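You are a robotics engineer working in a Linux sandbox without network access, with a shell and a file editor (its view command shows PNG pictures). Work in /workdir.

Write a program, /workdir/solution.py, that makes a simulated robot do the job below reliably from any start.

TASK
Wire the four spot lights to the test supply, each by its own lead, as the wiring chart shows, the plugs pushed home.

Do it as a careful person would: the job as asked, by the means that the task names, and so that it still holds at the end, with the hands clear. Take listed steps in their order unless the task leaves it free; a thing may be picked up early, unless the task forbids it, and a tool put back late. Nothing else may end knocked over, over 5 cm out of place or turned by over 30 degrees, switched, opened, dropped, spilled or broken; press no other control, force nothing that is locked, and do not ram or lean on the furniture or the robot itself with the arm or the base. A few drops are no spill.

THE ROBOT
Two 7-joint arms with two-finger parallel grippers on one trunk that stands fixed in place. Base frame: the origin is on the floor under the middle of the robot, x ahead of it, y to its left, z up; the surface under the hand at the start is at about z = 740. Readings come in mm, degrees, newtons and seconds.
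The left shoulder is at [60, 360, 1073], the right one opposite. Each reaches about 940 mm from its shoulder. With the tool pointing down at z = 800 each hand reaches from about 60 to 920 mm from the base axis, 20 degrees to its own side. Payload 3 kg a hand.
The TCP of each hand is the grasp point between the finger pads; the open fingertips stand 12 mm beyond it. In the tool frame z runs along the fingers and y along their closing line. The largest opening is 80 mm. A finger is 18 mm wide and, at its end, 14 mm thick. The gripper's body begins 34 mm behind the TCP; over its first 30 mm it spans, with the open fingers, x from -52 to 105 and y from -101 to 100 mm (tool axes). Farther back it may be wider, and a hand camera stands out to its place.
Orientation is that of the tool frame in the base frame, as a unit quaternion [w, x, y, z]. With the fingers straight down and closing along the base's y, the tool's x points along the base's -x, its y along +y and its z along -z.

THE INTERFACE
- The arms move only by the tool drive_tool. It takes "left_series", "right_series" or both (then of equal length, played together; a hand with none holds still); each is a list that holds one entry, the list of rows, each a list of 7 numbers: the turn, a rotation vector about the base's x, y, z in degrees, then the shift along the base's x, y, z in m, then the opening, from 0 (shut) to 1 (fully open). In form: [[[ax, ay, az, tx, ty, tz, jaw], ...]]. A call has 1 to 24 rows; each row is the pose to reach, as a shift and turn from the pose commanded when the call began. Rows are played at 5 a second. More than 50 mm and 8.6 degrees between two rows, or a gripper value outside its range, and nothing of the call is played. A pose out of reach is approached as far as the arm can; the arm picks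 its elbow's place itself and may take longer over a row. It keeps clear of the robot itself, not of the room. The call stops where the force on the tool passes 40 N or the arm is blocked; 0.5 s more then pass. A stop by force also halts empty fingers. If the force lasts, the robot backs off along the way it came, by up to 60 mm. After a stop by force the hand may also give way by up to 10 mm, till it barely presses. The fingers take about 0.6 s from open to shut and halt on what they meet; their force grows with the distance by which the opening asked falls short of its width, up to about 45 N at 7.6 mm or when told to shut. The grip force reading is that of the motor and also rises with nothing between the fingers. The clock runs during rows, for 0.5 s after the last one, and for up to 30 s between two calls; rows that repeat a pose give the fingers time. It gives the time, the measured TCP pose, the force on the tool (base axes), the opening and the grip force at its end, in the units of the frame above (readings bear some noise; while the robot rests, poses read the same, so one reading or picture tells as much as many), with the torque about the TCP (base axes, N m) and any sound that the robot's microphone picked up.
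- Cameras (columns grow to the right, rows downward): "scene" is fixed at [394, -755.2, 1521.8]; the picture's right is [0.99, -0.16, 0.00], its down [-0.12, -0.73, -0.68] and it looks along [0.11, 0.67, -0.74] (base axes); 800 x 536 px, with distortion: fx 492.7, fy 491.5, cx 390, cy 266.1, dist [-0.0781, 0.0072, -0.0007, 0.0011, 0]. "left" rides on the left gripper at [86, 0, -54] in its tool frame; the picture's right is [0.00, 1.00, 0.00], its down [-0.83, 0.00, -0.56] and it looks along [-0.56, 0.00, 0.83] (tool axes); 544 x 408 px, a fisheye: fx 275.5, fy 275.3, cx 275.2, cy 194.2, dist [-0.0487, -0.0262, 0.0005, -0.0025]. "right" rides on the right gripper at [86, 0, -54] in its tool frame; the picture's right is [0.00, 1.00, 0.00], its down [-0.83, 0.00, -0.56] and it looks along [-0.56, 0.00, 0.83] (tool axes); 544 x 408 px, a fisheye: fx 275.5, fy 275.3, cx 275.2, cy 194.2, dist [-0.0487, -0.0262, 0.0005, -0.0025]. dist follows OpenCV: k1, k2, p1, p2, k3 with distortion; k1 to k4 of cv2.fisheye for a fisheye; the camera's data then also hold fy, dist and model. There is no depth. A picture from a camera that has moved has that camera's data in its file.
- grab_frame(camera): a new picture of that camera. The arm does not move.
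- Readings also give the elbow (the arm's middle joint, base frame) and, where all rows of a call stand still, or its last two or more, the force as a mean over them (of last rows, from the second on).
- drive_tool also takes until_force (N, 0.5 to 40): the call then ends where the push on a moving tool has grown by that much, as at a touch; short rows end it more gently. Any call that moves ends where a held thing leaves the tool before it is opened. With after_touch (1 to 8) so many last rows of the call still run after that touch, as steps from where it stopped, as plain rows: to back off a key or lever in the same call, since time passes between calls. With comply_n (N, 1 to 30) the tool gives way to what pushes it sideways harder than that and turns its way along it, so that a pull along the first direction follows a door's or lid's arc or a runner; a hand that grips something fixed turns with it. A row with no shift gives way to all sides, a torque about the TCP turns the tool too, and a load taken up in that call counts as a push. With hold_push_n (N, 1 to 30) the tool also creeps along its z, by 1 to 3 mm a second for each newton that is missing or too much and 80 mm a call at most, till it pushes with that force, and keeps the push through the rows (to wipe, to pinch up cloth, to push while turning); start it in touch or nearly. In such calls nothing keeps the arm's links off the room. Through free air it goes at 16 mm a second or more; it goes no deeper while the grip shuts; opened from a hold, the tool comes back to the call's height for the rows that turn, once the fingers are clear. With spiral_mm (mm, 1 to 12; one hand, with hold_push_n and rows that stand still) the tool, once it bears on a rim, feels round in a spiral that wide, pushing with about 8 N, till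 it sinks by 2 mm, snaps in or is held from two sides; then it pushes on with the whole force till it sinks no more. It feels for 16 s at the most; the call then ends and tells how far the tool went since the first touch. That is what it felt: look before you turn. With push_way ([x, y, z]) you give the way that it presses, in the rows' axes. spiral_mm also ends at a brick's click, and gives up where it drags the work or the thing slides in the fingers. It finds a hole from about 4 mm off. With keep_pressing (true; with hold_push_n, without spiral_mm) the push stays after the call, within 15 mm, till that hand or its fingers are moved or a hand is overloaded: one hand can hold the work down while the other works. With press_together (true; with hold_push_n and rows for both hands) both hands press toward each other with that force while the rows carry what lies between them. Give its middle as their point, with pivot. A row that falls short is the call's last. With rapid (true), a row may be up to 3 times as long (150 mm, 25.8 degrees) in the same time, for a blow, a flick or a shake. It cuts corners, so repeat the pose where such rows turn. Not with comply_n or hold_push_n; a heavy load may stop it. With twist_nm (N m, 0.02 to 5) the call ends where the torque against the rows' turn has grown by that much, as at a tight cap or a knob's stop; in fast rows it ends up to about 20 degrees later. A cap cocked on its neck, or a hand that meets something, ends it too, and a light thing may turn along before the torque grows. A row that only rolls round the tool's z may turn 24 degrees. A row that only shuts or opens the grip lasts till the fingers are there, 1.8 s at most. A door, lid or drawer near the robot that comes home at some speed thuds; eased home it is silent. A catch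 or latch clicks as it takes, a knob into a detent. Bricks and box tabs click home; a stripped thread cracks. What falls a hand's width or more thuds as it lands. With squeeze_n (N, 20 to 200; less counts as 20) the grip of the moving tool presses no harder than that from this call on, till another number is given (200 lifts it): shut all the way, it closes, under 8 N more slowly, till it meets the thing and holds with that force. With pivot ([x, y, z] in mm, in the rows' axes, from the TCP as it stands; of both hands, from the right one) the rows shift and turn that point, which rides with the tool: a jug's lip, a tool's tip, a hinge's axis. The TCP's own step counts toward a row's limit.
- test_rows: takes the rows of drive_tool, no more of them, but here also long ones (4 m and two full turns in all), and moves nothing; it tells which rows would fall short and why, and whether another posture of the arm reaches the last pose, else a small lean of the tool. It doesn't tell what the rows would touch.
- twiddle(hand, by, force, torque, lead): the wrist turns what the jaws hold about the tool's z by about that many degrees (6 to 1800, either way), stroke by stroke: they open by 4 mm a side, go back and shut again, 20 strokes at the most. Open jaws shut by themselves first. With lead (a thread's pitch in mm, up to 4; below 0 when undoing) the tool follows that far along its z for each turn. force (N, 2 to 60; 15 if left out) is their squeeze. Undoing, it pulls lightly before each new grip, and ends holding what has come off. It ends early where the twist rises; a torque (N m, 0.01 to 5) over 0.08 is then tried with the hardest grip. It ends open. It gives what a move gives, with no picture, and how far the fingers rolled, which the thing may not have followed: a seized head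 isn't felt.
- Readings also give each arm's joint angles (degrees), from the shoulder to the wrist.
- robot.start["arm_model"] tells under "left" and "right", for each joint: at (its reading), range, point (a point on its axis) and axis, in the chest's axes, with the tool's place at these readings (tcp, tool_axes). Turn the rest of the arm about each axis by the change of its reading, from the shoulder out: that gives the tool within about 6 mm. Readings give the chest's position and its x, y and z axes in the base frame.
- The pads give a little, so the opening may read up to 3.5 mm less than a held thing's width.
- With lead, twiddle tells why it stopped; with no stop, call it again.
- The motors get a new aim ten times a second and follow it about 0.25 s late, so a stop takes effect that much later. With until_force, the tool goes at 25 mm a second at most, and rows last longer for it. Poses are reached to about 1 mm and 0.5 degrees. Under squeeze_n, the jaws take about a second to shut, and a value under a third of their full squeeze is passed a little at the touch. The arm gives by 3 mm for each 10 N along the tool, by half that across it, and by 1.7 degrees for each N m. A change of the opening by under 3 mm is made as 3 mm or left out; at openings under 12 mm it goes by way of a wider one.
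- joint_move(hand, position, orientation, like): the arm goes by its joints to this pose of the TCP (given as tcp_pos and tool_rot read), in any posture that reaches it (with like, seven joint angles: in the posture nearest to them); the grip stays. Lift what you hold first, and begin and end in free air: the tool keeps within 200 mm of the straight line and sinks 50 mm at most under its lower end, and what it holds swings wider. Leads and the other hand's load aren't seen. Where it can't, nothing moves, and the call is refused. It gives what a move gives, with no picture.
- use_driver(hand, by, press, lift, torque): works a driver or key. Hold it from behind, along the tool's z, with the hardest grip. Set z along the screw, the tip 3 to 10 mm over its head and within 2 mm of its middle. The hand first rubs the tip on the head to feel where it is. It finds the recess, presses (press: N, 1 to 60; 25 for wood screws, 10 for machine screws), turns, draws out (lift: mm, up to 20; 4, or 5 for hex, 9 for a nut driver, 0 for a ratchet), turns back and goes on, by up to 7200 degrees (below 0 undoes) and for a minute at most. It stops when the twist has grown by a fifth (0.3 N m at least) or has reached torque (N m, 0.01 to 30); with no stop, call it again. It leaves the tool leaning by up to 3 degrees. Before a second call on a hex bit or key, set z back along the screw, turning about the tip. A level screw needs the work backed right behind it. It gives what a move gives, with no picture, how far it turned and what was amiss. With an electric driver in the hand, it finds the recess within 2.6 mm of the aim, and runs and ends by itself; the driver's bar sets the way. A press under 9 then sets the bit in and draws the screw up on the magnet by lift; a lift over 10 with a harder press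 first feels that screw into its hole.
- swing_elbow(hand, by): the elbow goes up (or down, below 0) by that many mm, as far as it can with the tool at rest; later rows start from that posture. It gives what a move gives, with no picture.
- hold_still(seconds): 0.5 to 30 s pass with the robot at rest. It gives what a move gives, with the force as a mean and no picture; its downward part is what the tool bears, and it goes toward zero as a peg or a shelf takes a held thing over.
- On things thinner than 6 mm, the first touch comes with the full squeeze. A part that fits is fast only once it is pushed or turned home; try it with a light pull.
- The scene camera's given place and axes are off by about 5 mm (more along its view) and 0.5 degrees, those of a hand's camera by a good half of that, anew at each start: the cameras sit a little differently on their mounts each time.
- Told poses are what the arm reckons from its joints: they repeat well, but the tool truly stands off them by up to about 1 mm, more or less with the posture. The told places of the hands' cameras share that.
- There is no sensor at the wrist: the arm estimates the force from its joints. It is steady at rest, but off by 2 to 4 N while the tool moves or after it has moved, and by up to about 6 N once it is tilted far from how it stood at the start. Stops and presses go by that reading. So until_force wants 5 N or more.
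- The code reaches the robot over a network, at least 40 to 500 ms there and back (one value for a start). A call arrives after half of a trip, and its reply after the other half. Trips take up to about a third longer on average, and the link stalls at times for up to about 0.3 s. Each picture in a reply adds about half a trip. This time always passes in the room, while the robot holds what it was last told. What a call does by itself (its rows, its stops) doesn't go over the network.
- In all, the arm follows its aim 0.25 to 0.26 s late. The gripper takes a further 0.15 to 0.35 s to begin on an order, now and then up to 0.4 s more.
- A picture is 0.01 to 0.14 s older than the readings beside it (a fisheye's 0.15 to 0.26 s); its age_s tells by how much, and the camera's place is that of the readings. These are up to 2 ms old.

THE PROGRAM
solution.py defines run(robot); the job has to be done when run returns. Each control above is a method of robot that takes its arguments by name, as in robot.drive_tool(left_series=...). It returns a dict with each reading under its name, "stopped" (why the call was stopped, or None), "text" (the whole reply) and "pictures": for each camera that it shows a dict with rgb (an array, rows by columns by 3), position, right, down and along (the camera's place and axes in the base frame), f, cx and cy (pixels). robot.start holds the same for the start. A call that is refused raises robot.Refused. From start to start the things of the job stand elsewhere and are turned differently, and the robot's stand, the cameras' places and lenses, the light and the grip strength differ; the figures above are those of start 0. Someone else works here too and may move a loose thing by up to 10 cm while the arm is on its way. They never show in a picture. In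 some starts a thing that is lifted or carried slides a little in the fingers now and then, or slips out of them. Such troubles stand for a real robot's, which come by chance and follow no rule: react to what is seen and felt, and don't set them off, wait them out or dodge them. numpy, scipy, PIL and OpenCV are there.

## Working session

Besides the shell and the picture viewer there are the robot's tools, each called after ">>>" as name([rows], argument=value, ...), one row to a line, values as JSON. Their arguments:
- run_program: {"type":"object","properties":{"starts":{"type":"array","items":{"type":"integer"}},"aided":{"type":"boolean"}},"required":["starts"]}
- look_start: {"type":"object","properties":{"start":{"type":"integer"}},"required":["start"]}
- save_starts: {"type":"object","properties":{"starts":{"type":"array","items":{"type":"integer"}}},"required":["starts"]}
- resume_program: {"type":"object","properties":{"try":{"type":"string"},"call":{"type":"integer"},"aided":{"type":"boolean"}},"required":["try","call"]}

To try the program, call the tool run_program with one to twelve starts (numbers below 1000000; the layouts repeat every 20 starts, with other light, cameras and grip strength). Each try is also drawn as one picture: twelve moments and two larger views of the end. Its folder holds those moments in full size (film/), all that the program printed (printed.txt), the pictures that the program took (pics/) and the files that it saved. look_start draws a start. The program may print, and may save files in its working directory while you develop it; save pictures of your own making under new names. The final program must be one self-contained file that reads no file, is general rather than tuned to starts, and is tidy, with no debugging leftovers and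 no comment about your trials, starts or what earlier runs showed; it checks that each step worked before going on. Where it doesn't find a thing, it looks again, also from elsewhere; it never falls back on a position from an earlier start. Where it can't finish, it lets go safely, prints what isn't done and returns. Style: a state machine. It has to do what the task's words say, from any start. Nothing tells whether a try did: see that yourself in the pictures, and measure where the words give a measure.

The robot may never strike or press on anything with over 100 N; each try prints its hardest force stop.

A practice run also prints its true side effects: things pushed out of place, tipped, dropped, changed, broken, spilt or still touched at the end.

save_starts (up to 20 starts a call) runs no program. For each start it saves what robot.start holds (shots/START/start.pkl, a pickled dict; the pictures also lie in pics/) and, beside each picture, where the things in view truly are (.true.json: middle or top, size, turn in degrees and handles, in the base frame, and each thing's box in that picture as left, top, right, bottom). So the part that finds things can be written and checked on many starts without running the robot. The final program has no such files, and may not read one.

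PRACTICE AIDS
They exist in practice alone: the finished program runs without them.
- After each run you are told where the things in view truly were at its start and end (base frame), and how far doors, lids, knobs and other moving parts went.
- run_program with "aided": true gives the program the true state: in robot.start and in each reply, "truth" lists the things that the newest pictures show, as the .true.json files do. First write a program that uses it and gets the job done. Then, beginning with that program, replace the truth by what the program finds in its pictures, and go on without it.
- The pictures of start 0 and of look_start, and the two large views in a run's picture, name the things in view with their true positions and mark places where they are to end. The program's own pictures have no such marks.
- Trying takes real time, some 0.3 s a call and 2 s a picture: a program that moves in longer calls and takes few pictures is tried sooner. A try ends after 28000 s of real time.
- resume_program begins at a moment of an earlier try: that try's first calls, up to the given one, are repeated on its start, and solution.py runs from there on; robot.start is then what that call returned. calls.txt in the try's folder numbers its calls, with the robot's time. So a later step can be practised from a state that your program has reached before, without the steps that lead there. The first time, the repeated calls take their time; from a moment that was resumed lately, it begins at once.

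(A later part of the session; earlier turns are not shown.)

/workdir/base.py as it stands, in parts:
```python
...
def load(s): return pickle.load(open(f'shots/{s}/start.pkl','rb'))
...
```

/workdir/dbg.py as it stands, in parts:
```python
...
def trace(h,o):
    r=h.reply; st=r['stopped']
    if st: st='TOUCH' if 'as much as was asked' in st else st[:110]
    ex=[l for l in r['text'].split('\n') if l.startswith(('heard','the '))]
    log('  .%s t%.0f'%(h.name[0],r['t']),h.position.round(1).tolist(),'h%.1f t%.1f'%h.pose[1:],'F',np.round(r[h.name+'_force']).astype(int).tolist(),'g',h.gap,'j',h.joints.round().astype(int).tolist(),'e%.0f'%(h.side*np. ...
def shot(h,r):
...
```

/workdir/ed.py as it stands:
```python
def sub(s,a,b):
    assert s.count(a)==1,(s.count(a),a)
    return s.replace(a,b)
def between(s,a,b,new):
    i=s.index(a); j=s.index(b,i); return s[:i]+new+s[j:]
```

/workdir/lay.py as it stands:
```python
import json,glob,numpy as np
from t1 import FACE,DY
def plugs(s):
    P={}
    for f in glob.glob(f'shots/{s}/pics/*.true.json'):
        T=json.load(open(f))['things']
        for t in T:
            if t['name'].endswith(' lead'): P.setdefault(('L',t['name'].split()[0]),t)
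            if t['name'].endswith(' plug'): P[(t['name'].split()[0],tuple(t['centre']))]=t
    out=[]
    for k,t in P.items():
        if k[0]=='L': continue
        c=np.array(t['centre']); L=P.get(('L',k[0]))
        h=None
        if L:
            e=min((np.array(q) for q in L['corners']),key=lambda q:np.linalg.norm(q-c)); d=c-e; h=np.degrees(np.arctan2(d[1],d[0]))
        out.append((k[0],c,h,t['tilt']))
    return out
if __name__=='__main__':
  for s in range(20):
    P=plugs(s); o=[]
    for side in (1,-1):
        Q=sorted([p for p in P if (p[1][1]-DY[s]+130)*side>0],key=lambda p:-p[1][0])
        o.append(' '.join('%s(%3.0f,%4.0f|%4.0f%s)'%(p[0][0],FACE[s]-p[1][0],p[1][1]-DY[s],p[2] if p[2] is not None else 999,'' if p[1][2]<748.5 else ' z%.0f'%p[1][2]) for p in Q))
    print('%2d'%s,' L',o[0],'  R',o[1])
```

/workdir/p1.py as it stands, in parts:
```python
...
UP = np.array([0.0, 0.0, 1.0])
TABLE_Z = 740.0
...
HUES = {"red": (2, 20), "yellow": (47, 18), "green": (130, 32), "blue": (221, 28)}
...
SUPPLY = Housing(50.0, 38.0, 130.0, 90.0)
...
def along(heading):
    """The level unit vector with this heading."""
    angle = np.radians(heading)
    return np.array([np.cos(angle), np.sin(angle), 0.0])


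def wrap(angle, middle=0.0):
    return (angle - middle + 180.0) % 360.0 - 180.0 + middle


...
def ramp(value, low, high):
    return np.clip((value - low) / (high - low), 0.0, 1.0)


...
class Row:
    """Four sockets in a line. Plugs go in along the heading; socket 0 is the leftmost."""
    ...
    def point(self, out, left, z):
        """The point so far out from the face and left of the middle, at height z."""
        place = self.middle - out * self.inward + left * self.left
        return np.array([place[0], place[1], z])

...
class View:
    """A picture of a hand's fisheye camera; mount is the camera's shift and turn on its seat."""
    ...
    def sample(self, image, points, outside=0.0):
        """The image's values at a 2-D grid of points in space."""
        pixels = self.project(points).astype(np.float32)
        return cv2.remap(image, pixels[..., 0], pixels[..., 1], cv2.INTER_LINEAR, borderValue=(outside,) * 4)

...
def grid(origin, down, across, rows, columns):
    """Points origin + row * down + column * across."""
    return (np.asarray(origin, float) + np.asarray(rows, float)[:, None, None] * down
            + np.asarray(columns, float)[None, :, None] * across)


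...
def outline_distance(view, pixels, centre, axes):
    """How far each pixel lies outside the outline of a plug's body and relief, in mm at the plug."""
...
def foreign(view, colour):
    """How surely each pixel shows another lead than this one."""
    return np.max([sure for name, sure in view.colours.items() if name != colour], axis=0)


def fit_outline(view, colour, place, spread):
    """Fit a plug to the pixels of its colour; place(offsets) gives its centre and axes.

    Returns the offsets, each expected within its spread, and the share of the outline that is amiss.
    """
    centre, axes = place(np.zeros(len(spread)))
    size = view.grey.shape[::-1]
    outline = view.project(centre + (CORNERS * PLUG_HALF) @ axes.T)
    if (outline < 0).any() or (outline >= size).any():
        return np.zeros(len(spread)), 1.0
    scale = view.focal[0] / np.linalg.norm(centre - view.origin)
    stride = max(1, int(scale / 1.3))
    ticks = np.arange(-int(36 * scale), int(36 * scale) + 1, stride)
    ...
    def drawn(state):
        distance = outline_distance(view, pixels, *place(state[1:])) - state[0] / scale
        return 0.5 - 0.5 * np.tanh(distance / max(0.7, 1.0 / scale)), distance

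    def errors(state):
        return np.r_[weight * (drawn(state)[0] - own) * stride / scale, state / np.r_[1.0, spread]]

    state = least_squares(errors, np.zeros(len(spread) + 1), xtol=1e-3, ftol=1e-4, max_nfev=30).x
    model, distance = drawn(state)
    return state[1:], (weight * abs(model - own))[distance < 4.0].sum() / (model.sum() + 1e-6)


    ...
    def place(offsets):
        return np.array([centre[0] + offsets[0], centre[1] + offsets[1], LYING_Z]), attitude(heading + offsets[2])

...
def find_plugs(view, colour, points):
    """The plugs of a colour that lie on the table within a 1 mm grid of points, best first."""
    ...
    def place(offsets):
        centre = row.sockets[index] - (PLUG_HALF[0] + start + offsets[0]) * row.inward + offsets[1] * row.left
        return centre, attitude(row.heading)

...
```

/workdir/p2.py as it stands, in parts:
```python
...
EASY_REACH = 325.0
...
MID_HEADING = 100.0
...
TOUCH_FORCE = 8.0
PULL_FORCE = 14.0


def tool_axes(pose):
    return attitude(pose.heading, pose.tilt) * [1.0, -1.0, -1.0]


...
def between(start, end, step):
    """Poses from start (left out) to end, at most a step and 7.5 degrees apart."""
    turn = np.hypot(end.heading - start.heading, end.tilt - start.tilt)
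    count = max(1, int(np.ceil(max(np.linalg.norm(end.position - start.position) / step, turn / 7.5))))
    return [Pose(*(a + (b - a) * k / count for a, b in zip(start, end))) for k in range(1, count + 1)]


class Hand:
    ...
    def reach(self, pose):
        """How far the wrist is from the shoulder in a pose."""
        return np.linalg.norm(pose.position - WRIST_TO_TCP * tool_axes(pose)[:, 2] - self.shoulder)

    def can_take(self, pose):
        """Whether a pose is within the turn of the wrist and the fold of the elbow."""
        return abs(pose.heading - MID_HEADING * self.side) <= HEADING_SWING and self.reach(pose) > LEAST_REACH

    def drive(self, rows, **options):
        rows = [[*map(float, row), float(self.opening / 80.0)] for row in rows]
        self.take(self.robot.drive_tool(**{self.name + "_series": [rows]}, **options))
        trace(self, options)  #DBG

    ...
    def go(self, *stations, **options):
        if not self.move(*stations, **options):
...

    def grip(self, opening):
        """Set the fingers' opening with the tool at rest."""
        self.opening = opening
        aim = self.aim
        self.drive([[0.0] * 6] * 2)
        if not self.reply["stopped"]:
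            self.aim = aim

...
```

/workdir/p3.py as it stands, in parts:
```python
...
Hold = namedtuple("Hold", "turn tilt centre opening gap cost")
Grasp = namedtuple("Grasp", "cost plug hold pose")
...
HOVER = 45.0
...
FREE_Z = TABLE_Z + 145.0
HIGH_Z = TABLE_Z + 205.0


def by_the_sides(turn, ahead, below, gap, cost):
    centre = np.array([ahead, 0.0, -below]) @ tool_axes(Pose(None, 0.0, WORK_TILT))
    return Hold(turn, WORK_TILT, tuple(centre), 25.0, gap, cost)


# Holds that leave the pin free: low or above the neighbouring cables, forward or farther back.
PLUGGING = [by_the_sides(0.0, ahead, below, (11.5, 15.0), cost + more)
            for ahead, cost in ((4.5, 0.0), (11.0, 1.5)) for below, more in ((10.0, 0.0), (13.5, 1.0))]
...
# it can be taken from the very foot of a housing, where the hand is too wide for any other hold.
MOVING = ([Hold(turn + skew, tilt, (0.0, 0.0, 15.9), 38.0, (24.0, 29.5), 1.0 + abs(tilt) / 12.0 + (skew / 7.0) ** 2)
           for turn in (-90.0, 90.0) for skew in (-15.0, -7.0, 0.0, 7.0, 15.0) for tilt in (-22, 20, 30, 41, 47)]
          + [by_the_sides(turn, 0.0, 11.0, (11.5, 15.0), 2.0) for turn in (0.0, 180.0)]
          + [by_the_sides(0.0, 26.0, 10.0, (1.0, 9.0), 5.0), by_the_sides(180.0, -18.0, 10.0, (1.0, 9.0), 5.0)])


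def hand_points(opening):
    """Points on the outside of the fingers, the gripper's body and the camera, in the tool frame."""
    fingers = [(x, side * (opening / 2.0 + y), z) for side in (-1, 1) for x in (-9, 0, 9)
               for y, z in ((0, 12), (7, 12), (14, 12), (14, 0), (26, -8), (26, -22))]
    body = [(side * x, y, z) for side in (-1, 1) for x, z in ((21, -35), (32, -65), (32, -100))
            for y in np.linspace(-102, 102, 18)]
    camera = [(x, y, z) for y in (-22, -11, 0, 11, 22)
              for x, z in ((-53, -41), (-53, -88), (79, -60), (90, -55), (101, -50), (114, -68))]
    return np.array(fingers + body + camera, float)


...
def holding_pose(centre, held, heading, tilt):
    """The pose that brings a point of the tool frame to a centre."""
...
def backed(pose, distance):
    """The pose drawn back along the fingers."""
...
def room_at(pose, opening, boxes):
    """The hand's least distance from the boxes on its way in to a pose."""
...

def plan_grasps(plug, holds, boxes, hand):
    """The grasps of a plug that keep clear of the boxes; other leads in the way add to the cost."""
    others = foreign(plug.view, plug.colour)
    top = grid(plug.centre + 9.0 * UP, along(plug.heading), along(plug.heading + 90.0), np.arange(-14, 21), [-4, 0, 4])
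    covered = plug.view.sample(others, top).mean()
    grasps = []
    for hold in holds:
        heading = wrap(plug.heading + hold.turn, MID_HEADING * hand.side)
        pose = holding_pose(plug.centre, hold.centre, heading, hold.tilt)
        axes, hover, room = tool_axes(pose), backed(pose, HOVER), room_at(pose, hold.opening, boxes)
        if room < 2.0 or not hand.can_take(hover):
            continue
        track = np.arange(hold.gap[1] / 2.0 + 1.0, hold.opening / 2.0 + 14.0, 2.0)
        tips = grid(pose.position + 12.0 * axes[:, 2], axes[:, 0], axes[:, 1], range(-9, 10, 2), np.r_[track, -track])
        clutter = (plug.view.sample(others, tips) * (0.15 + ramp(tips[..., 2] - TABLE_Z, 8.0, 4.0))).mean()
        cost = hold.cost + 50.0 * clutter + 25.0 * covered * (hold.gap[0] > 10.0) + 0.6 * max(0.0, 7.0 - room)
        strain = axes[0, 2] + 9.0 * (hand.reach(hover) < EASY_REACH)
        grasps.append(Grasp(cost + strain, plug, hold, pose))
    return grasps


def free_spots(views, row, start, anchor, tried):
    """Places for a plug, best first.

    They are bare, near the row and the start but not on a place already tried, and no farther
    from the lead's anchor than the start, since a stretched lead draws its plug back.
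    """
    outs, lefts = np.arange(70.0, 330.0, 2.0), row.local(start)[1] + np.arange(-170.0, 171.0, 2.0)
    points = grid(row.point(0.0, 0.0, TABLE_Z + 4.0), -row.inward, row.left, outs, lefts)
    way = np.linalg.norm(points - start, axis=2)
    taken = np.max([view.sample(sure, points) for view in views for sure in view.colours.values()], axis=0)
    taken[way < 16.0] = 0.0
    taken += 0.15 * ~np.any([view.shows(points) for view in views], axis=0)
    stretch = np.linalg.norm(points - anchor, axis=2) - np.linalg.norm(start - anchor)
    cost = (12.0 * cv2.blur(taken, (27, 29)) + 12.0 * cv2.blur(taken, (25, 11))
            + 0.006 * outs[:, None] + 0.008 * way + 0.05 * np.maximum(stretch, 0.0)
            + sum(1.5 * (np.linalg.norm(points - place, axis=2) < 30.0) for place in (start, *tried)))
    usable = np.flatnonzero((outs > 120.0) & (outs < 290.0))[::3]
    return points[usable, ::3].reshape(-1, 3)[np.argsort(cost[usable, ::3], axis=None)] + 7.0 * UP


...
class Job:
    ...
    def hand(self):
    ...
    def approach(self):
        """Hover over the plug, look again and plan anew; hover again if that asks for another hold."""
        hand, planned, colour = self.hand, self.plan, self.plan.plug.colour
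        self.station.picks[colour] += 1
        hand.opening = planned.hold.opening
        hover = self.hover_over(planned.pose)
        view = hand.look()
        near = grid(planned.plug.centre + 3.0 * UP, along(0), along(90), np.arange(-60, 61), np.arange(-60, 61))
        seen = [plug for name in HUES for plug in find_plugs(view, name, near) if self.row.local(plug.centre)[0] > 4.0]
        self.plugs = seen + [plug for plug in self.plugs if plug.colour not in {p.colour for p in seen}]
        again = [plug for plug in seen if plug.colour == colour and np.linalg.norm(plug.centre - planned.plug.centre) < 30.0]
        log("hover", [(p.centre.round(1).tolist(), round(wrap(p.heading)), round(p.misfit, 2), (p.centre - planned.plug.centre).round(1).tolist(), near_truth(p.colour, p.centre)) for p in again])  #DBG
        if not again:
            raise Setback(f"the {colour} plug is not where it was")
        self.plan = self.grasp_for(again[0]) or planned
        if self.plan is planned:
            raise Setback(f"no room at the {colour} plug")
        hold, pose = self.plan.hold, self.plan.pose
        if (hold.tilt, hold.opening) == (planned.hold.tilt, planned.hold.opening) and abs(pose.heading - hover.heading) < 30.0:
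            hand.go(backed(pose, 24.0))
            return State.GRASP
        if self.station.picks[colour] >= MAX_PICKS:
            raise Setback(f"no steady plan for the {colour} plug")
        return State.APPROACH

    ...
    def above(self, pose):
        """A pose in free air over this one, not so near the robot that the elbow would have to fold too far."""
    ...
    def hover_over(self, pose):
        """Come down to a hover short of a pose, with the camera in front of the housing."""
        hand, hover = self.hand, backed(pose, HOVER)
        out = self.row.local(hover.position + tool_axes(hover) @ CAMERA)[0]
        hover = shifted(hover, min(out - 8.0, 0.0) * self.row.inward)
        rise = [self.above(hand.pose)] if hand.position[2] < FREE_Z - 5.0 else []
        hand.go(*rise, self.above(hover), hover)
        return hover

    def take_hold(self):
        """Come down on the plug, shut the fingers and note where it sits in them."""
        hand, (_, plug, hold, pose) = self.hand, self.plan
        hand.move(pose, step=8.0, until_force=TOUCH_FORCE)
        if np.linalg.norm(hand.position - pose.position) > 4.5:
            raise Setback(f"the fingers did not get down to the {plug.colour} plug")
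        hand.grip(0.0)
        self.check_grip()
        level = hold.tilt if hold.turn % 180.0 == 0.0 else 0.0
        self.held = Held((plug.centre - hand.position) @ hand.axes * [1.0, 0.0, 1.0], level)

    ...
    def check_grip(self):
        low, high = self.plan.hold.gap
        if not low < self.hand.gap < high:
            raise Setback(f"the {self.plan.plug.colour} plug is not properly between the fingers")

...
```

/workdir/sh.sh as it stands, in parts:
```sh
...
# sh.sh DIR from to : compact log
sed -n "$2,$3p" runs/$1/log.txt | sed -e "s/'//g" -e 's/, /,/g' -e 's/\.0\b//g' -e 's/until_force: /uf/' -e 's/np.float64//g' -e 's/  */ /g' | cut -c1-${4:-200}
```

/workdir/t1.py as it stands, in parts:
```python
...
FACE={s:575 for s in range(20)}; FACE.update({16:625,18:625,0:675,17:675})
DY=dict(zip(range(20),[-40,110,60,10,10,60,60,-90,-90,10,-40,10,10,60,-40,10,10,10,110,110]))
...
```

View /workdir/v/a.png

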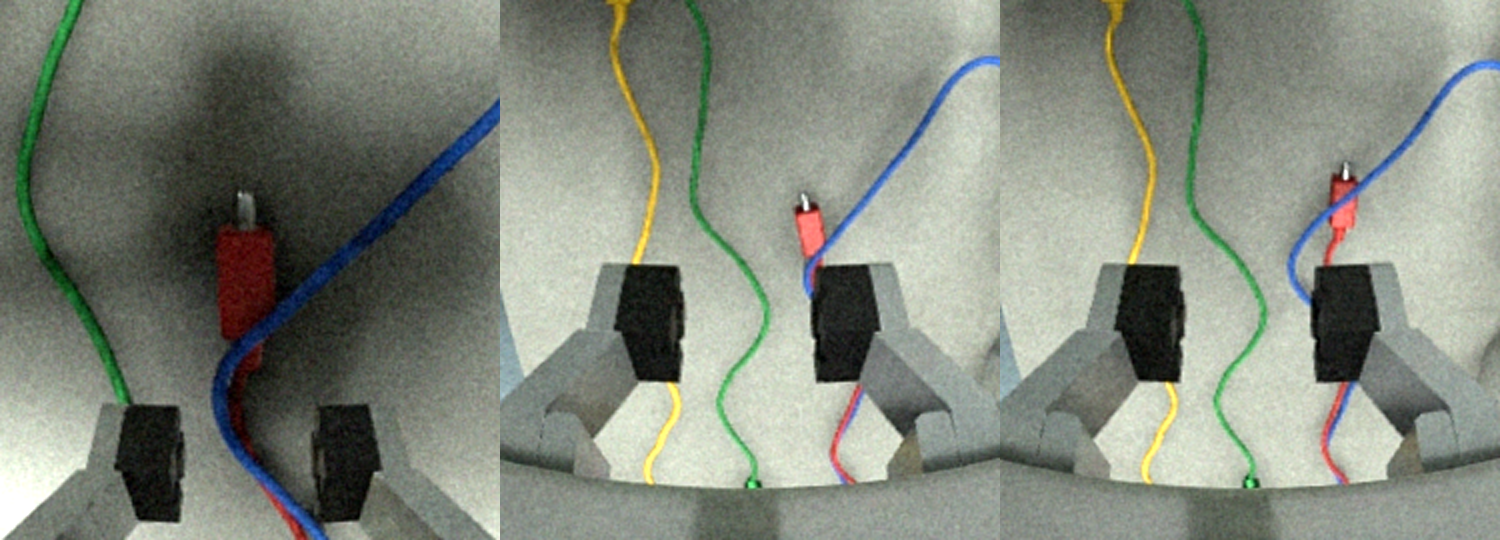

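```bash
cd /workdir
python3 - <<'E'
from ed import *
s=open('p1.py').read()
s=sub(s,'''        distance = outline_distance(view, pixels, *place(state[1:])) - state[0] / scale
''','''        distance = outline_distance(view, pixels, *place(state[1:])) - 2.0 * np.tanh(state[0] / 2.0) / scale
''')
s=sub(s,'''    return state[1:], (weight * abs(model - own))[distance < 4.0].sum() / (model.sum() + 1e-6)
''','''    amiss = (weight * abs(model - own))[distance < 4.0].sum() / (model.sum() + 1e-6)
    spill = own[distance > 4.0].sum() / max(np.count_nonzero(distance > 4.0), 1)
    return state[1:], amiss + 2.0 * max(spill - 0.15, 0.0)
''')
s=sub(s,'''    Returns the offsets, each expected within its spread, and the share of the outline that is amiss.
''','''    Returns the offsets, each expected within its spread, and the share of the outline that is amiss;
    that share grows if the colour spills far over the outline, as on a larger thing.
''')
open('p1.py','w').write(s)

s=open('p2.py').read()
s=sub(s,'''    def grip(self, opening):''','''    def grip(self, opening, **options):''')
s=sub(s,'''self.drive([[0.0] * 6] * 2)''','''self.drive([[0.0] * 6] * 2, **options)''')
s=sub(s,'''PULL_FORCE = 14.0
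''','''PULL_FORCE = 14.0
LIGHT_SQUEEZE = 20.0
FULL_SQUEEZE = 200.0
''')
open('p2.py','w').write(s)

s=open('p3.py').read()
s=between(s,'def plan_grasps(','def free_spots(','''def lead_cost(plug, hold, pose):
    """How much other leads hamper a grasp: on the fingers' tracks, between the fingers or over the plug's nose."""
    view, axes = plug.view, tool_axes(pose)
    others = foreign(view, plug.colour)
    track = np.arange(hold.gap[1] / 2.0 + 1.0, hold.opening / 2.0 + 14.0, 2.0)
    tips = grid(pose.position + 12.0 * axes[:, 2], axes[:, 0], axes[:, 1], range(-9, 10, 2), np.r_[track, -track])
    on_tracks = view.sample(others, tips) * (0.15 + ramp(tips[..., 2] - TABLE_Z, 8.0, 4.0))
    top = plug.centre + 9.0 * UP
    middle = pose.position + axes[:, 2] * (top - pose.position)[2] / axes[2, 2]
    jaws = grid(middle, along(pose.heading), axes[:, 1], range(-12, 13), np.linspace(-0.7, 0.7, 11) * hold.gap[1])
    nose = grid(top, along(plug.heading), along(plug.heading + 90.0), range(25), [-4, 0, 4])
    return (50.0 * on_tracks.mean() + 60.0 * view.sample(others, jaws).mean()
            + 40.0 * view.sample(others, nose).mean() * (hold in PLUGGING))


def plan_grasps(plug, holds, boxes, hand):
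    """The grasps of a plug that keep clear of the boxes, each with its cost."""
    grasps = []
    for hold in holds:
        heading = wrap(plug.heading + hold.turn, MID_HEADING * hand.side)
        pose = holding_pose(plug.centre, hold.centre, heading, hold.tilt)
        hover, room = backed(pose, HOVER), room_at(pose, hold.opening, boxes)
        if room > 2.0 and hand.can_take(hover):
            strain = tool_axes(pose)[0, 2] + 9.0 * (hand.reach(hover) < EASY_REACH)
            cost = hold.cost + strain + lead_cost(plug, hold, pose) + 0.6 * max(0.0, 7.0 - room)
            grasps.append(Grasp(cost, plug, hold, pose))
    return grasps


''')
s=between(s,'MOVING = (','def hand_points(','''MOVING = ([Hold(turn + skew, tilt, (0.0, 0.0, 15.9), 38.0, (24.0, 29.5), 1.0 + abs(tilt) / 12.0 + (skew / 7.0) ** 2)
           for turn in (-90.0, 90.0) for skew in (-15.0, -7.0, 0.0, 7.0, 15.0) for tilt in (-22, 20, 30, 41, 47)]
          + [by_the_sides(turn, ahead, 11.0, BODY_GAP, 2.0 + abs(ahead) / 8.0)
             for turn in (0.0, 180.0) for ahead in (-8.0, 0.0, 8.0)]
          + [by_the_sides(0.0, 26.0, 10.0, THIN_GAP, 5.0), by_the_sides(180.0, -18.0, 10.0, THIN_GAP, 5.0)])


''')
s=sub(s,'by_the_sides(0.0, ahead, below, (11.5, 15.0), cost + more)','by_the_sides(0.0, ahead, below, BODY_GAP, cost + more)')
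s=sub(s,'''HIGH_Z = TABLE_Z + 205.0
''','''HIGH_Z = TABLE_Z + 205.0

# The gaps of fingers that have shut on a plug's body, and on its pin or its relief.
BODY_GAP = 11.5, 15.0
THIN_GAP = 1.0, 9.0
''')
s=sub(s,'''        hand.go(*rise, self.above(hover), hover)
''','''        hand.go(*rise, self.above(hover))
        hand.go(hover, step=20.0, until_force=TOUCH_FORCE + 2.0)
''')
s=sub(s,'''            hand.go(backed(pose, 24.0))
''','''            hand.go(backed(pose, 24.0), until_force=TOUCH_FORCE + 2.0)
''')
s=sub(s,'''        """Come down on the plug, shut the fingers and note where it sits in them."""''','''        """Come down on the plug and shut the fingers, firmly only once they are known to have just the plug."""''')
s=sub(s,'''        hand.grip(0.0)
        self.check_grip()
''','''        for squeeze in (LIGHT_SQUEEZE, FULL_SQUEEZE):
            hand.grip(0.0, squeeze_n=squeeze)
            self.check_grip()
''')
s=sub(s,'''        if not low < self.hand.gap < high:''','''        if not low < self.hand.gap < high:''')
open('p3.py','w').write(s)
s=open('dbg.py').read()
s=sub(s,"'g',h.gap,","'g',h.gap,'N%.0f'%r[h.name+'_grip_force'],")
open('dbg.py','w').write(s)
E
python3 build.py dbg
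cat > t9.py <<'E'
import re,glob,pickle,sys
exec(open('solution.py').read())
def log(*a): pass
from t1 import FACE,DY
from multiprocessing import Pool
def job(a):
    d,n=a; s=int(d.split('start')[1])%20
    p=pickle.load(open(f'{d}/v{n:03d}.pkl','rb')); v=View(p['picture'],p['mount']); side=1 if p['hand']=='left' else -1
    row=Row(SUPPLY,[FACE[s],DY[s]+(75 if side>0 else -248),780],0)
    area=grid(row.point(0,0,750),-row.inward,side*row.left,np.arange(370),np.arange(-330,430))
    return [(d[5:],n,c,round(q.misfit,2),(q.centre[:2]-[FACE[s],DY[s]]).round().tolist()) for c in HUES for q in find_plugs(v,c,area) if q.centre[0]<FACE[s]-4]
J=[(f'runs/{a.split(":")[0]}',int(n)) for a in sys.argv[1:] for n in a.split(':')[1].split(',')]
for r in Pool(2).map(job,J): print(r[0][:2] if r else '',*[(x[2][0],)+x[3:] for x in r])
E
python3 t9.py 017_start124:22,23,24,25 017_start125:25,28,30 016_start116:30,31,32,33 | sed 's/np.float64//g; s/\.0\b//g'; python3 lay.py | grep -oE ', *[0-9-]+\|' | tr -d ',| ' | sort -n | sed -n '1,3p;$p' | tr '\n' ' '
```

```text
1211 lines
('017_start124', 22) ('r', 0.15, [-160, 23]) ('y', 0.22, [-188, 154]) ('g', 0.14, [-214, -110]) ('b', 0.15, [-127, 108])
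('017_start124', 23) ('y', 0.16, [-189, 158]) ('g', 0.17, [-214, -112]) ('b', 0.18, [-128, 106])
('017_start124', 24) ('y', 0.15, [-189, 160]) ('g', 0.15, [-215, -111]) ('b', 0.14, [-128, 108])
('017_start124', 25) ('r', 0.16, [-160, 22]) ('y', 0.15, [-188, 160]) ('g', 0.3, [-117, 422]) ('b', 0.18, [-128, 108])
('017_start125', 25) ('r', 0.26, [-134, 2]) ('y', 0.15, [-237, 142]) ('g', 0.16, [-238, 208])
('017_start125', 28) ('r', 0.32, [-117, 20]) ('y', 0.15, [-238, 144]) ('g', 0.15, [-240, 209])
('017_start125', 30) ('y', 0.16, [-237, 141]) ('g', 0.15, [-239, 207])
('016_start116', 30) ('r', 0.24, [-126, 456]) ('y', 0.15, [-267, 86]) ('g', 0.15, [-169, 69]) ('b', 0.12, [-86, 191])
('016_start116', 31) ('y', 0.14, [-263, 89]) ('g', 0.13, [-166, 72]) ('b', 0.16, [-137, 199]) ('b', 0.24, [-64, -224])
('016_start116', 32) ('y', 0.18, [-263, 85]) ('g', 0.24, [-166, 66]) ('b', 0.14, [-136, 195])
('016_start116', 33) ('y', 0.15, [-264, 88]) ('g', 0.27, [-166, 70]) ('b', 0.15, [-172, 190]) ('b', 0.24, [-62, -229])
-465 -461 -457 209 
```

```bash
cd /workdir && wc -l p1.py p2.py p3.py dbg.py && cat p1.py
```

```text
  431 p1.py
  148 p2.py
  610 p3.py
   20 dbg.py
 1209 total
"""Wire four spot lights to the test supply as the wiring chart shows.

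The left hand serves the supply and the right hand the lamps, one at a time.
Lengths are in mm and angles in degrees, in the robot's base frame.
"""
from collections import Counter, defaultdict, namedtuple
from enum import Enum, auto
from functools import cached_property
from itertools import product

import cv2
import numpy as np
from scipy.optimize import least_squares
from scipy.spatial.transform import Rotation

UP = np.array([0.0, 0.0, 1.0])
TABLE_Z = 740.0
SOCKET_Z = TABLE_Z + 40.0

# A plug is a square bar with a pin in front and a strain relief behind.
PLUG_HALF = np.array([14.0, 7.0, 7.0])
PIN_LENGTH = 10.0
RELIEF_LENGTH = 10.0
RELIEF_RADIUS = 3.4
LYING_Z = TABLE_Z + PLUG_HALF[2]

# Hue of each lead and its tolerance.
HUES = {"red": (2, 20), "yellow": (47, 18), "green": (130, 32), "blue": (221, 28)}

# Per row of sockets: their pitch, and the housing's overhang, depth and height.
Housing = namedtuple("Housing", "pitch overhang depth height")
SUPPLY = Housing(50.0, 38.0, 130.0, 90.0)
LAMPS = Housing(82.0, 30.0, 60.0, 117.0)

SURE_MISFIT = 0.26
PLUG_MISFIT = 0.35
SEATED_MISFIT = 0.6
CORNERS = np.array(list(product((-1, 1), repeat=3)), float)


def along(heading):
    """The level unit vector with this heading."""
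    angle = np.radians(heading)
    return np.array([np.cos(angle), np.sin(angle), 0.0])


def wrap(angle, middle=0.0):
    return (angle - middle + 180.0) % 360.0 - 180.0 + middle


def attitude(heading, pitch=0.0):
    """Axes whose x points along the heading, raised by the pitch."""
    return Rotation.from_euler("ZY", [heading, -pitch], degrees=True).as_matrix()


def ramp(value, low, high):
    return np.clip((value - low) / (high - low), 0.0, 1.0)


def blur(image, sigma):
    return cv2.GaussianBlur(np.asarray(image, np.float32), (0, 0), sigma)


class Row:
    """Four sockets in a line. Plugs go in along the heading; socket 0 is the leftmost."""

    def __init__(self, housing, middle, heading):
        self.housing = housing
        self.middle = np.array(middle, float)
        self.heading = float(heading)
        self.inward = along(heading)
        self.left = along(heading + 90.0)
        self.offsets = housing.pitch * np.array([1.5, 0.5, -0.5, -1.5])
        self.sockets = self.middle + self.offsets[:, None] * self.left

    def point(self, out, left, z):
        """The point so far out from the face and left of the middle, at height z."""
        place = self.middle - out * self.inward + left * self.left
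        return np.array([place[0], place[1], z])

    def local(self, points):
        """The inverse of point()."""
        rel = np.asarray(points, float) - self.middle
        return -rel @ self.inward, rel @ self.left, rel[..., 2] + self.middle[2]


class View:
    """A picture of a hand's fisheye camera; mount is the camera's shift and turn on its seat."""

    def __init__(self, picture, mount=(0.0,) * 6):
        self.picture = picture
        u, _, vt = np.linalg.svd(np.array([picture[k] for k in ("right", "down", "along")], float).T)
        self.origin = np.array(picture["position"], float) + u @ vt @ np.asarray(mount[:3])
        self.axes = u @ vt @ Rotation.from_rotvec(mount[3:], degrees=True).as_matrix()
        self.focal = np.array([picture["f"], picture.get("fy", picture["f"])])
        self.centre = np.array([picture["cx"], picture["cy"]])

    def project(self, points):
        q = (np.asarray(points, float) - self.origin) @ self.axes
        radius = np.hypot(q[..., 0], q[..., 1]) + 1e-9
        angle = np.arctan2(radius, q[..., 2])
        bent = angle * np.polyval([*self.picture["dist"][3::-1], 1.0], angle ** 2)
        bent = np.where(angle < 1.1, bent, 9.0)
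        return q[..., :2] * (bent / radius)[..., None] * self.focal + self.centre

    def sample(self, image, points, outside=0.0):
        """The image's values at a 2-D grid of points in space."""
        pixels = self.project(points).astype(np.float32)
        return cv2.remap(image, pixels[..., 0], pixels[..., 1], cv2.INTER_LINEAR, borderValue=(outside,) * 4)

    def shows(self, points):
        """Whether each point of a grid is in the picture and ahead of the fingers."""
        q = (points - self.origin) @ self.axes
        return (self.sample(np.ones_like(self.grey), points) > 0.5) & (q[..., 1] < 0.27 * q[..., 2])

    @cached_property
    def rgb(self):
        """The picture, smoothed, with the grey of the room made neutral and brought to 100."""
        image = blur(self.picture["rgb"], 0.7)
        some = image[::4, ::4].reshape(-1, 3)
        some = some[some.min(1) > 0.6 * np.percentile(some.min(1), 70)]
        cast = np.median(some / some.mean(1, keepdims=True), axis=0)
        return (image * (100.0 / np.median(some) / cast)).astype(np.float32)

    @cached_property
    def grey(self):
        return np.asarray(self.picture["rgb"], np.float32).mean(2)

    @cached_property
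    def colours(self):
        """For each lead, how surely each pixel has its colour, from 0 to 1."""
        hue = cv2.cvtColor(self.rgb, cv2.COLOR_RGB2HSV)[..., 0]
        top = self.rgb.max(2)
        vivid = ramp((top - self.rgb.min(2)) / (top + 14.0), 0.17, 0.37)
        return {name: (vivid * ramp(abs(wrap(hue - mid)), width + 6, width)).astype(np.float32)
                for name, (mid, width) in HUES.items()}


# ---------------------------------------------------------------- sockets

def grid(origin, down, across, rows, columns):
    """Points origin + row * down + column * across."""
    return (np.asarray(origin, float) + np.asarray(rows, float)[:, None, None] * down
            + np.asarray(columns, float)[None, :, None] * across)


def dark_spots(view, points):
    """How much each point looks like a dark hole in a plain upright face."""
    image = np.log(blur(view.grey, 0.5) + 8.0)
    around = np.array([view.sample(image, points + 6.5 * np.array([0.0, np.cos(a), np.sin(a)]), np.nan)
                       for a in np.arange(8) * np.pi / 4])
    contrast = around.min(0) - view.sample(image, points, np.nan) - 0.5 * np.ptp(around, axis=0)
    return np.clip(np.nan_to_num(contrast), 0.0, 0.4)


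def guess_rows(views, housing, taken=None):
    """The likeliest places of a row of sockets, best first."""
    xs, ys = np.arange(430.0, 820.0), np.arange(-680.0, 480.0)
    points = grid(SOCKET_Z * UP, along(0), along(90), xs, ys)
    spots = sum(cv2.dilate(dark_spots(view, points), np.ones((7, 5), np.uint8)) for view in views)
    spots = np.sqrt(blur(spots, 2.0))
    if taken is not None:
        spots[abs(taken.local(points)[1]) < taken.offsets[0] + taken.housing.overhang] = 0.0
    headings = np.arange(-16.0, 16.5, 1.0)
    scores = np.array([sum(np.roll(spots, np.round(-s[:2]).astype(int), (0, 1))
                           for s in Row(housing, np.zeros(3), heading).sockets) for heading in headings])
    rows = []
    for _ in range(2):
        k, i, j = np.unravel_index(scores.argmax(), scores.shape)
        if scores[k, i, j] > 0.8:
            rows.append(Row(housing, points[i, j], headings[k]))
        scores[:, max(i - 25, 0):i + 25, max(j - 25, 0):j + 25] = 0.0
    return rows


def spot_socket(view, row, place, reach):
    """The pixel of the socket near a place, seen as a dark disc or a light ring, or None."""
    step, half = 1.0 / 3.0, 20
    radius = np.hypot(*np.meshgrid(*[np.arange(-half, half + 1) * step] * 2))
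    count = int(reach / step) + half
    ticks = np.arange(-count, count + 1) * step
    patch = view.sample(view.grey, grid(place, UP, row.left, ticks, ticks), np.nan)
    if np.isnan(patch).any():
        return None
    match = np.maximum(*[cv2.matchTemplate(blur(patch, 1.0), blur(shape, 1.8), cv2.TM_CCOEFF_NORMED)
                         for shape in (radius > 3.3, abs(radius - 3.7) < 0.6)])
    _, best, _, (j, i) = cv2.minMaxLoc(match)
    if best < 0.7 or min(i, j) == 0 or max(i, j) == len(match) - 1:
        return None
    weight = np.maximum(match[i - 1:i + 2, j - 1:j + 2] - match[i - 1:i + 2, j - 1:j + 2].min(), 1e-6)
    di, dj = [weight.sum(axis) @ [-step, 0.0, step] / weight.sum() for axis in (1, 0)]
    return view.project(place + (ticks[i + half] + di) * UP + (ticks[j + half] + dj) * row.left)


def calibrate(pictures, row):
    """Fit the row and the camera's mount to the sockets seen from several sides; None if they disagree."""
    state = np.r_[np.zeros(6), row.middle, row.heading]
    for reach in (13.0, 4.0):
        seen = []
        for picture in pictures:
            view = View(picture, state[:6])
            pixels = [spot_socket(view, row, place, reach) for place in row.sockets]
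            seen += [(picture, k, pixel) for k, pixel in enumerate(pixels) if pixel is not None]
        if len(seen) < 10:
            return None

        def misfit(trial):
            sockets = Row(row.housing, trial[6:9], trial[9]).sockets
            errors = [(View(picture, trial[:6]).project(sockets[k]) - pixel) / 0.7 for picture, k, pixel in seen]
            return np.concatenate([*errors, trial[:3] / 3.0, trial[3:6] / 0.35, [trial[8] - SOCKET_Z]])

        fit = least_squares(misfit, state, loss="cauchy", f_scale=2.0)
        state = fit.x
        row = Row(row.housing, state[6:9], state[9])
    good = np.hypot(*fit.fun[:2 * len(seen)].reshape(-1, 2).T) < 2.5
    counts = np.bincount([k for (_, k, _), ok in zip(seen, good) if ok], minlength=4)
    log("calibrate", len(seen), counts, state.round(2), np.sqrt(np.mean(fit.fun[:2 * len(seen)] ** 2)).round(2))  #DBG
    return (row, state[:6]) if counts.min() >= 2 and counts.sum() >= 10 else None


# ---------------------------------------------------------------- chart and lamps

def name_finishes(shades):
    """Which of four RGB shades is gold, black, silver and white; None if that is unclear."""
    shades = np.array(shades, float)
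    warmth = (shades[:, 0] - shades[:, 2]) / (shades.max(1) + 14.0)
    gold = int(warmth.argmax())
    light = shades.mean(1)
    black, silver, white = [k for k in np.argsort(light) if k != gold]
    log("finishes", shades.round().astype(int).tolist())  #DBG
    if warmth[gold] < 0.25 or light[silver] < 1.15 * light[black] or light[white] < 1.08 * light[silver]:
        return None
    names = {gold: "gold", black: "black", silver: "silver", white: "white"}
    return [names[k] for k in range(4)]


def read_lamps(views, lamps):
    """The finish of each lamp, from the left, told by its rim and its face."""
    turn = np.array([along(a) for a in np.arange(0, 360, 10)])
    shades = []
    for offset in lamps.offsets:
        rim = lamps.point(-30.0, offset, TABLE_Z + LAMPS.height) + 27.0 * turn[None]
        face = grid(lamps.point(0.0, offset, TABLE_Z), UP, lamps.left, np.arange(22, 34, 2), np.arange(-18, 19, 3))
        shade = np.zeros(3)
        for part, weight in ((face, 0.8), (rim, 0.2)):
            seen = np.array([np.median(view.sample(view.rgb, part, np.nan).reshape(-1, 3), 0) for view in views])
            if np.isnan(seen).all():
                return None
            shade += weight * np.nanmedian(seen, axis=0)
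        shades.append(shade)
    return name_finishes(shades)


def find_bar(mask):
    """The left and right end (column, row) of the longest thin level bar in a mask, or None."""
    count, labels, stats, _ = cv2.connectedComponentsWithStats(mask.astype(np.uint8))
    for label in 1 + np.argsort(-stats[1:count, cv2.CC_STAT_WIDTH])[:3]:
        part = labels == label
        thickness = part.sum(0)
        columns = np.flatnonzero((thickness > 0) & (thickness < 1.7 * np.median(thickness[thickness > 0])))
        if len(columns) > 80 and np.median(thickness[columns]) < 0.16 * len(columns):
            rows = np.arange(len(part)) @ part[:, columns] / thickness[columns]
            line = np.polyfit(columns, rows, 1)
            if np.std(rows - np.polyval(line, columns)) < 2.0:
                return np.array([[c, np.polyval(line, c)] for c in columns[[0, -1]]])
    return None


def read_chart(view, lamps):
    """For outputs A to D, the lead's colour and the lamp's finish; None if the chart is not read.

    Each line of the chart is a bar in the lead's colour that ends at a swatch of the lamp's finish.
    """
    points = grid(lamps.point(-215.0, 500.0, 1080.0), -UP, -lamps.left, np.arange(300), np.arange(750))
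    image = view.sample(view.rgb, points)
    lines = []
    for colour, sure in view.colours.items():
        bar = find_bar(view.sample(sure, points) > 0.4)
        if bar is None:
            return None
        swatch = bar[1] + 0.13 * (bar[1] - bar[0])
        shade = np.median(cv2.getRectSubPix(image, (11, 11), tuple(map(float, swatch))).reshape(-1, 3), 0)
        lines.append((bar[:, 1].mean(), colour, shade, np.ptp(bar[:, 0])))
    heights, colours, shades, lengths = zip(*sorted(lines, key=lambda line: line[0]))
    finishes = name_finishes(shades)
    if finishes is None or np.diff(heights).min() < 15 or min(lengths) < 0.7 * max(lengths):
        return None
    return list(zip(colours, finishes))


# ---------------------------------------------------------------- plugs

Plug = namedtuple("Plug", "colour centre heading misfit view")


def outline_distance(view, pixels, centre, axes):
    """How far each pixel lies outside the outline of a plug's body and relief, in mm at the plug."""
    scale = view.focal[0] / np.linalg.norm(centre - view.origin)
    corners = view.project(centre + (CORNERS * (PLUG_HALF - 0.4)) @ axes.T)
    hull = corners[cv2.convexHull(corners.astype(np.float32), returnPoints=False)[:, 0]]
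    edges = np.roll(hull, -1, axis=0) - hull
    normals = edges[:, ::-1] * [1.0, -1.0] / (np.linalg.norm(edges, axis=1, keepdims=True) + 1e-9)
    body = (pixels @ normals.T - (hull * normals).sum(1)).max(1)
    root, end = view.project(centre - np.outer([PLUG_HALF[0], PLUG_HALF[0] + RELIEF_LENGTH], axes[:, 0]))
    share = np.clip((pixels - root) @ (end - root) / ((end - root) @ (end - root) + 1e-9), 0.0, 1.0)
    relief = np.linalg.norm(pixels - root - share[:, None] * (end - root), axis=1)
    return np.minimum(body / scale, relief / scale - RELIEF_RADIUS + 0.6 * share)


def foreign(view, colour):
    """How surely each pixel shows another lead than this one."""
    return np.max([sure for name, sure in view.colours.items() if name != colour], axis=0)


def fit_outline(view, colour, place, spread):
    """Fit a plug to the pixels of its colour; place(offsets) gives its centre and axes.

    Returns the offsets, each expected within its spread, and the share of the outline that is amiss;
    that share grows if the colour spills far over the outline, as on a larger thing.
    """
    centre, axes = place(np.zeros(len(spread)))
    size = view.grey.shape[::-1]
    outline = view.project(centre + (CORNERS * PLUG_HALF) @ axes.T)
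    if (outline < 0).any() or (outline >= size).any():
        return np.zeros(len(spread)), 1.0
    scale = view.focal[0] / np.linalg.norm(centre - view.origin)
    stride = max(1, int(scale / 1.3))
    ticks = np.arange(-int(36 * scale), int(36 * scale) + 1, stride)
    pixels = np.round(view.project(centre)).astype(int) + np.stack(np.meshgrid(ticks, ticks), -1).reshape(-1, 2)
    pixels = pixels[((pixels >= 0) & (pixels < size)).all(1)]
    pixels = pixels[outline_distance(view, pixels, centre, axes) < 9.0]
    own = view.colours[colour][pixels[:, 1], pixels[:, 0]]
    weight = 1.0 - 0.9 * blur(foreign(view, colour), 1.0)[pixels[:, 1], pixels[:, 0]]

    def drawn(state):
        distance = outline_distance(view, pixels, *place(state[1:])) - 2.0 * np.tanh(state[0] / 2.0) / scale
        return 0.5 - 0.5 * np.tanh(distance / max(0.7, 1.0 / scale)), distance

    def errors(state):
        return np.r_[weight * (drawn(state)[0] - own) * stride / scale, state / np.r_[1.0, spread]]

    state = least_squares(errors, np.zeros(len(spread) + 1), xtol=1e-3, ftol=1e-4, max_nfev=30).x
    model, distance = drawn(state)
    amiss = (weight * abs(model - own))[distance < 4.0].sum() / (model.sum() + 1e-6)
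    spill = own[distance > 4.0].sum() / max(np.count_nonzero(distance > 4.0), 1)
    return state[1:], amiss + 2.0 * max(spill - 0.15, 0.0)


def fit_lying(view, colour, centre, heading):
    def place(offsets):
        return np.array([centre[0] + offsets[0], centre[1] + offsets[1], LYING_Z]), attitude(heading + offsets[2])

    offsets, misfit = fit_outline(view, colour, place, [8.0, 8.0, 30.0])
    return Plug(colour, place(offsets)[0], heading + offsets[2], misfit, view)


def distinct(plugs):
    """The plugs, best fit first, without the poorer fits of the same plug."""
    kept = []
    for plug in sorted(plugs, key=lambda fit: fit.misfit):
        if all(other.colour != plug.colour or np.linalg.norm(plug.centre - other.centre) > 20.0 for other in kept):
            kept.append(plug)
    return kept


def find_plugs(view, colour, points):
    """The plugs of a colour that lie on the table within a 1 mm grid of points, best first."""
    own = view.sample(view.colours[colour], points)
    mass = blur(own, 4.0)
    mass *= 1.0 + 0.7 * (mass > 0.35) * blur(view.sample(foreign(view, colour), points), 4.0)
    mass[blur(own, 14.0) > 0.7] = 0.0
    plugs = []
    for _ in range(5):
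        i, j = np.unravel_index(mass.argmax(), mass.shape)
        if mass[i, j] < 0.7:
            break
        cv2.circle(mass, (int(j), int(i)), 18, 0.0, -1)

        def filled(heading):
            bar = grid(points[i, j], along(heading), along(heading + 90), np.arange(-14, 15, 2), np.arange(-5, 6, 2))
            return view.sample(view.colours[colour], bar).sum()

        heading = max(range(0, 180, 10), key=filled)
        first = fit_lying(view, colour, points[i, j], heading)
        if first.misfit < 0.6:
            plugs.append(min((fit_lying(view, colour, first.centre, first.heading + turn) for turn in (0, 180)),
                             key=lambda fit: fit.misfit))
    return distinct([plug for plug in plugs if plug.misfit < PLUG_MISFIT])


def fit_seated(view, colour, row, index):
    """How far a plug stands out of its socket, or None if it is not seen there."""
    def place(offsets):
        centre = row.sockets[index] - (PLUG_HALF[0] + start + offsets[0]) * row.inward + offsets[1] * row.left
        return centre, attitude(row.heading)

    fits = []
    for start in (0.0, 7.0):
        offsets, misfit = fit_outline(view, colour, place, [8.0, 1.0])
        fits.append((misfit, start + offsets[0]))
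    misfit, proud = min(fits)
    log("seated", colour, "proud %.1f misfit %.2f" % (proud, misfit), near_truth(colour, row.sockets[index] - (14 + proud) * row.inward))  #DBG
    return proud if misfit < SEATED_MISFIT else None


def measure_held(view, colour, centre, heading):
    """The centre and the pitch of a plug in the fingers, or None if it is not seen near that centre.

    Along its top, the plug turns darker at the front edge and ends at the foot of the front face.
    The more it hangs its nose, the shorter that face looks. Its known width tells how far the colour bleeds.
    """
    step, forward, left = 0.25, along(heading), along(heading + 90.0)
    strip = grid(centre + PLUG_HALF[2] * UP, forward, left, np.arange(5.0, 36.0, step), [-5, -4, 4, 5])
    own = view.sample(view.colours[colour], strip).reshape(-1, 2, 2).mean(2).min(1)
    runs = np.flatnonzero(np.diff(np.r_[0, own > 0.2, 0])).reshape(-1, 2)
    first, foot = max(runs, key=np.ptp, default=(0, 0))
    if (foot - first) * step < 4.0 or foot == len(strip):
        return None
    light = blur(view.sample(view.rgb, strip).mean(1).max(1)[:, None], 2.0)[:, 0]
    edge = first + int(np.argmin(np.gradient(light)[first:foot - 7]))
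    across = grid(strip[(edge + 2 * foot) // 3].mean(0), forward, left, [-0.5, 0.0, 0.5], np.arange(-9.0, 9.0, 0.1))
    inside = np.flatnonzero(view.sample(view.colours[colour], across).mean(0) > 0.2)
    if light[max(edge - 6, 0)] < 1.4 * light[edge + 6] or len(inside) == 0:
        return centre, 0.0
    bleed = np.clip(0.05 * np.ptp(inside) - PLUG_HALF[1], -1.3, 0.3)
    sight = view.origin - strip[foot].mean(0)
    steep = np.arcsin(sight[2] / np.linalg.norm(sight))
    face = ((foot - edge) * step - bleed) * np.sin(steep) / (2.0 * PLUG_HALF[2])
    pitch = np.clip(1.2 * np.degrees(steep - np.arccos(min(face, 1.0))), -16.0, 5.0)
    log("held", colour, "ahead %.1f pitch %.1f bleed %.2f" % (edge * step - 9, pitch, bleed), near_truth(colour, centre))  #DBG
    return strip[edge].mean(0) - attitude(heading, pitch) @ (PLUG_HALF * [1.0, 0.0, 1.0]), pitch
```

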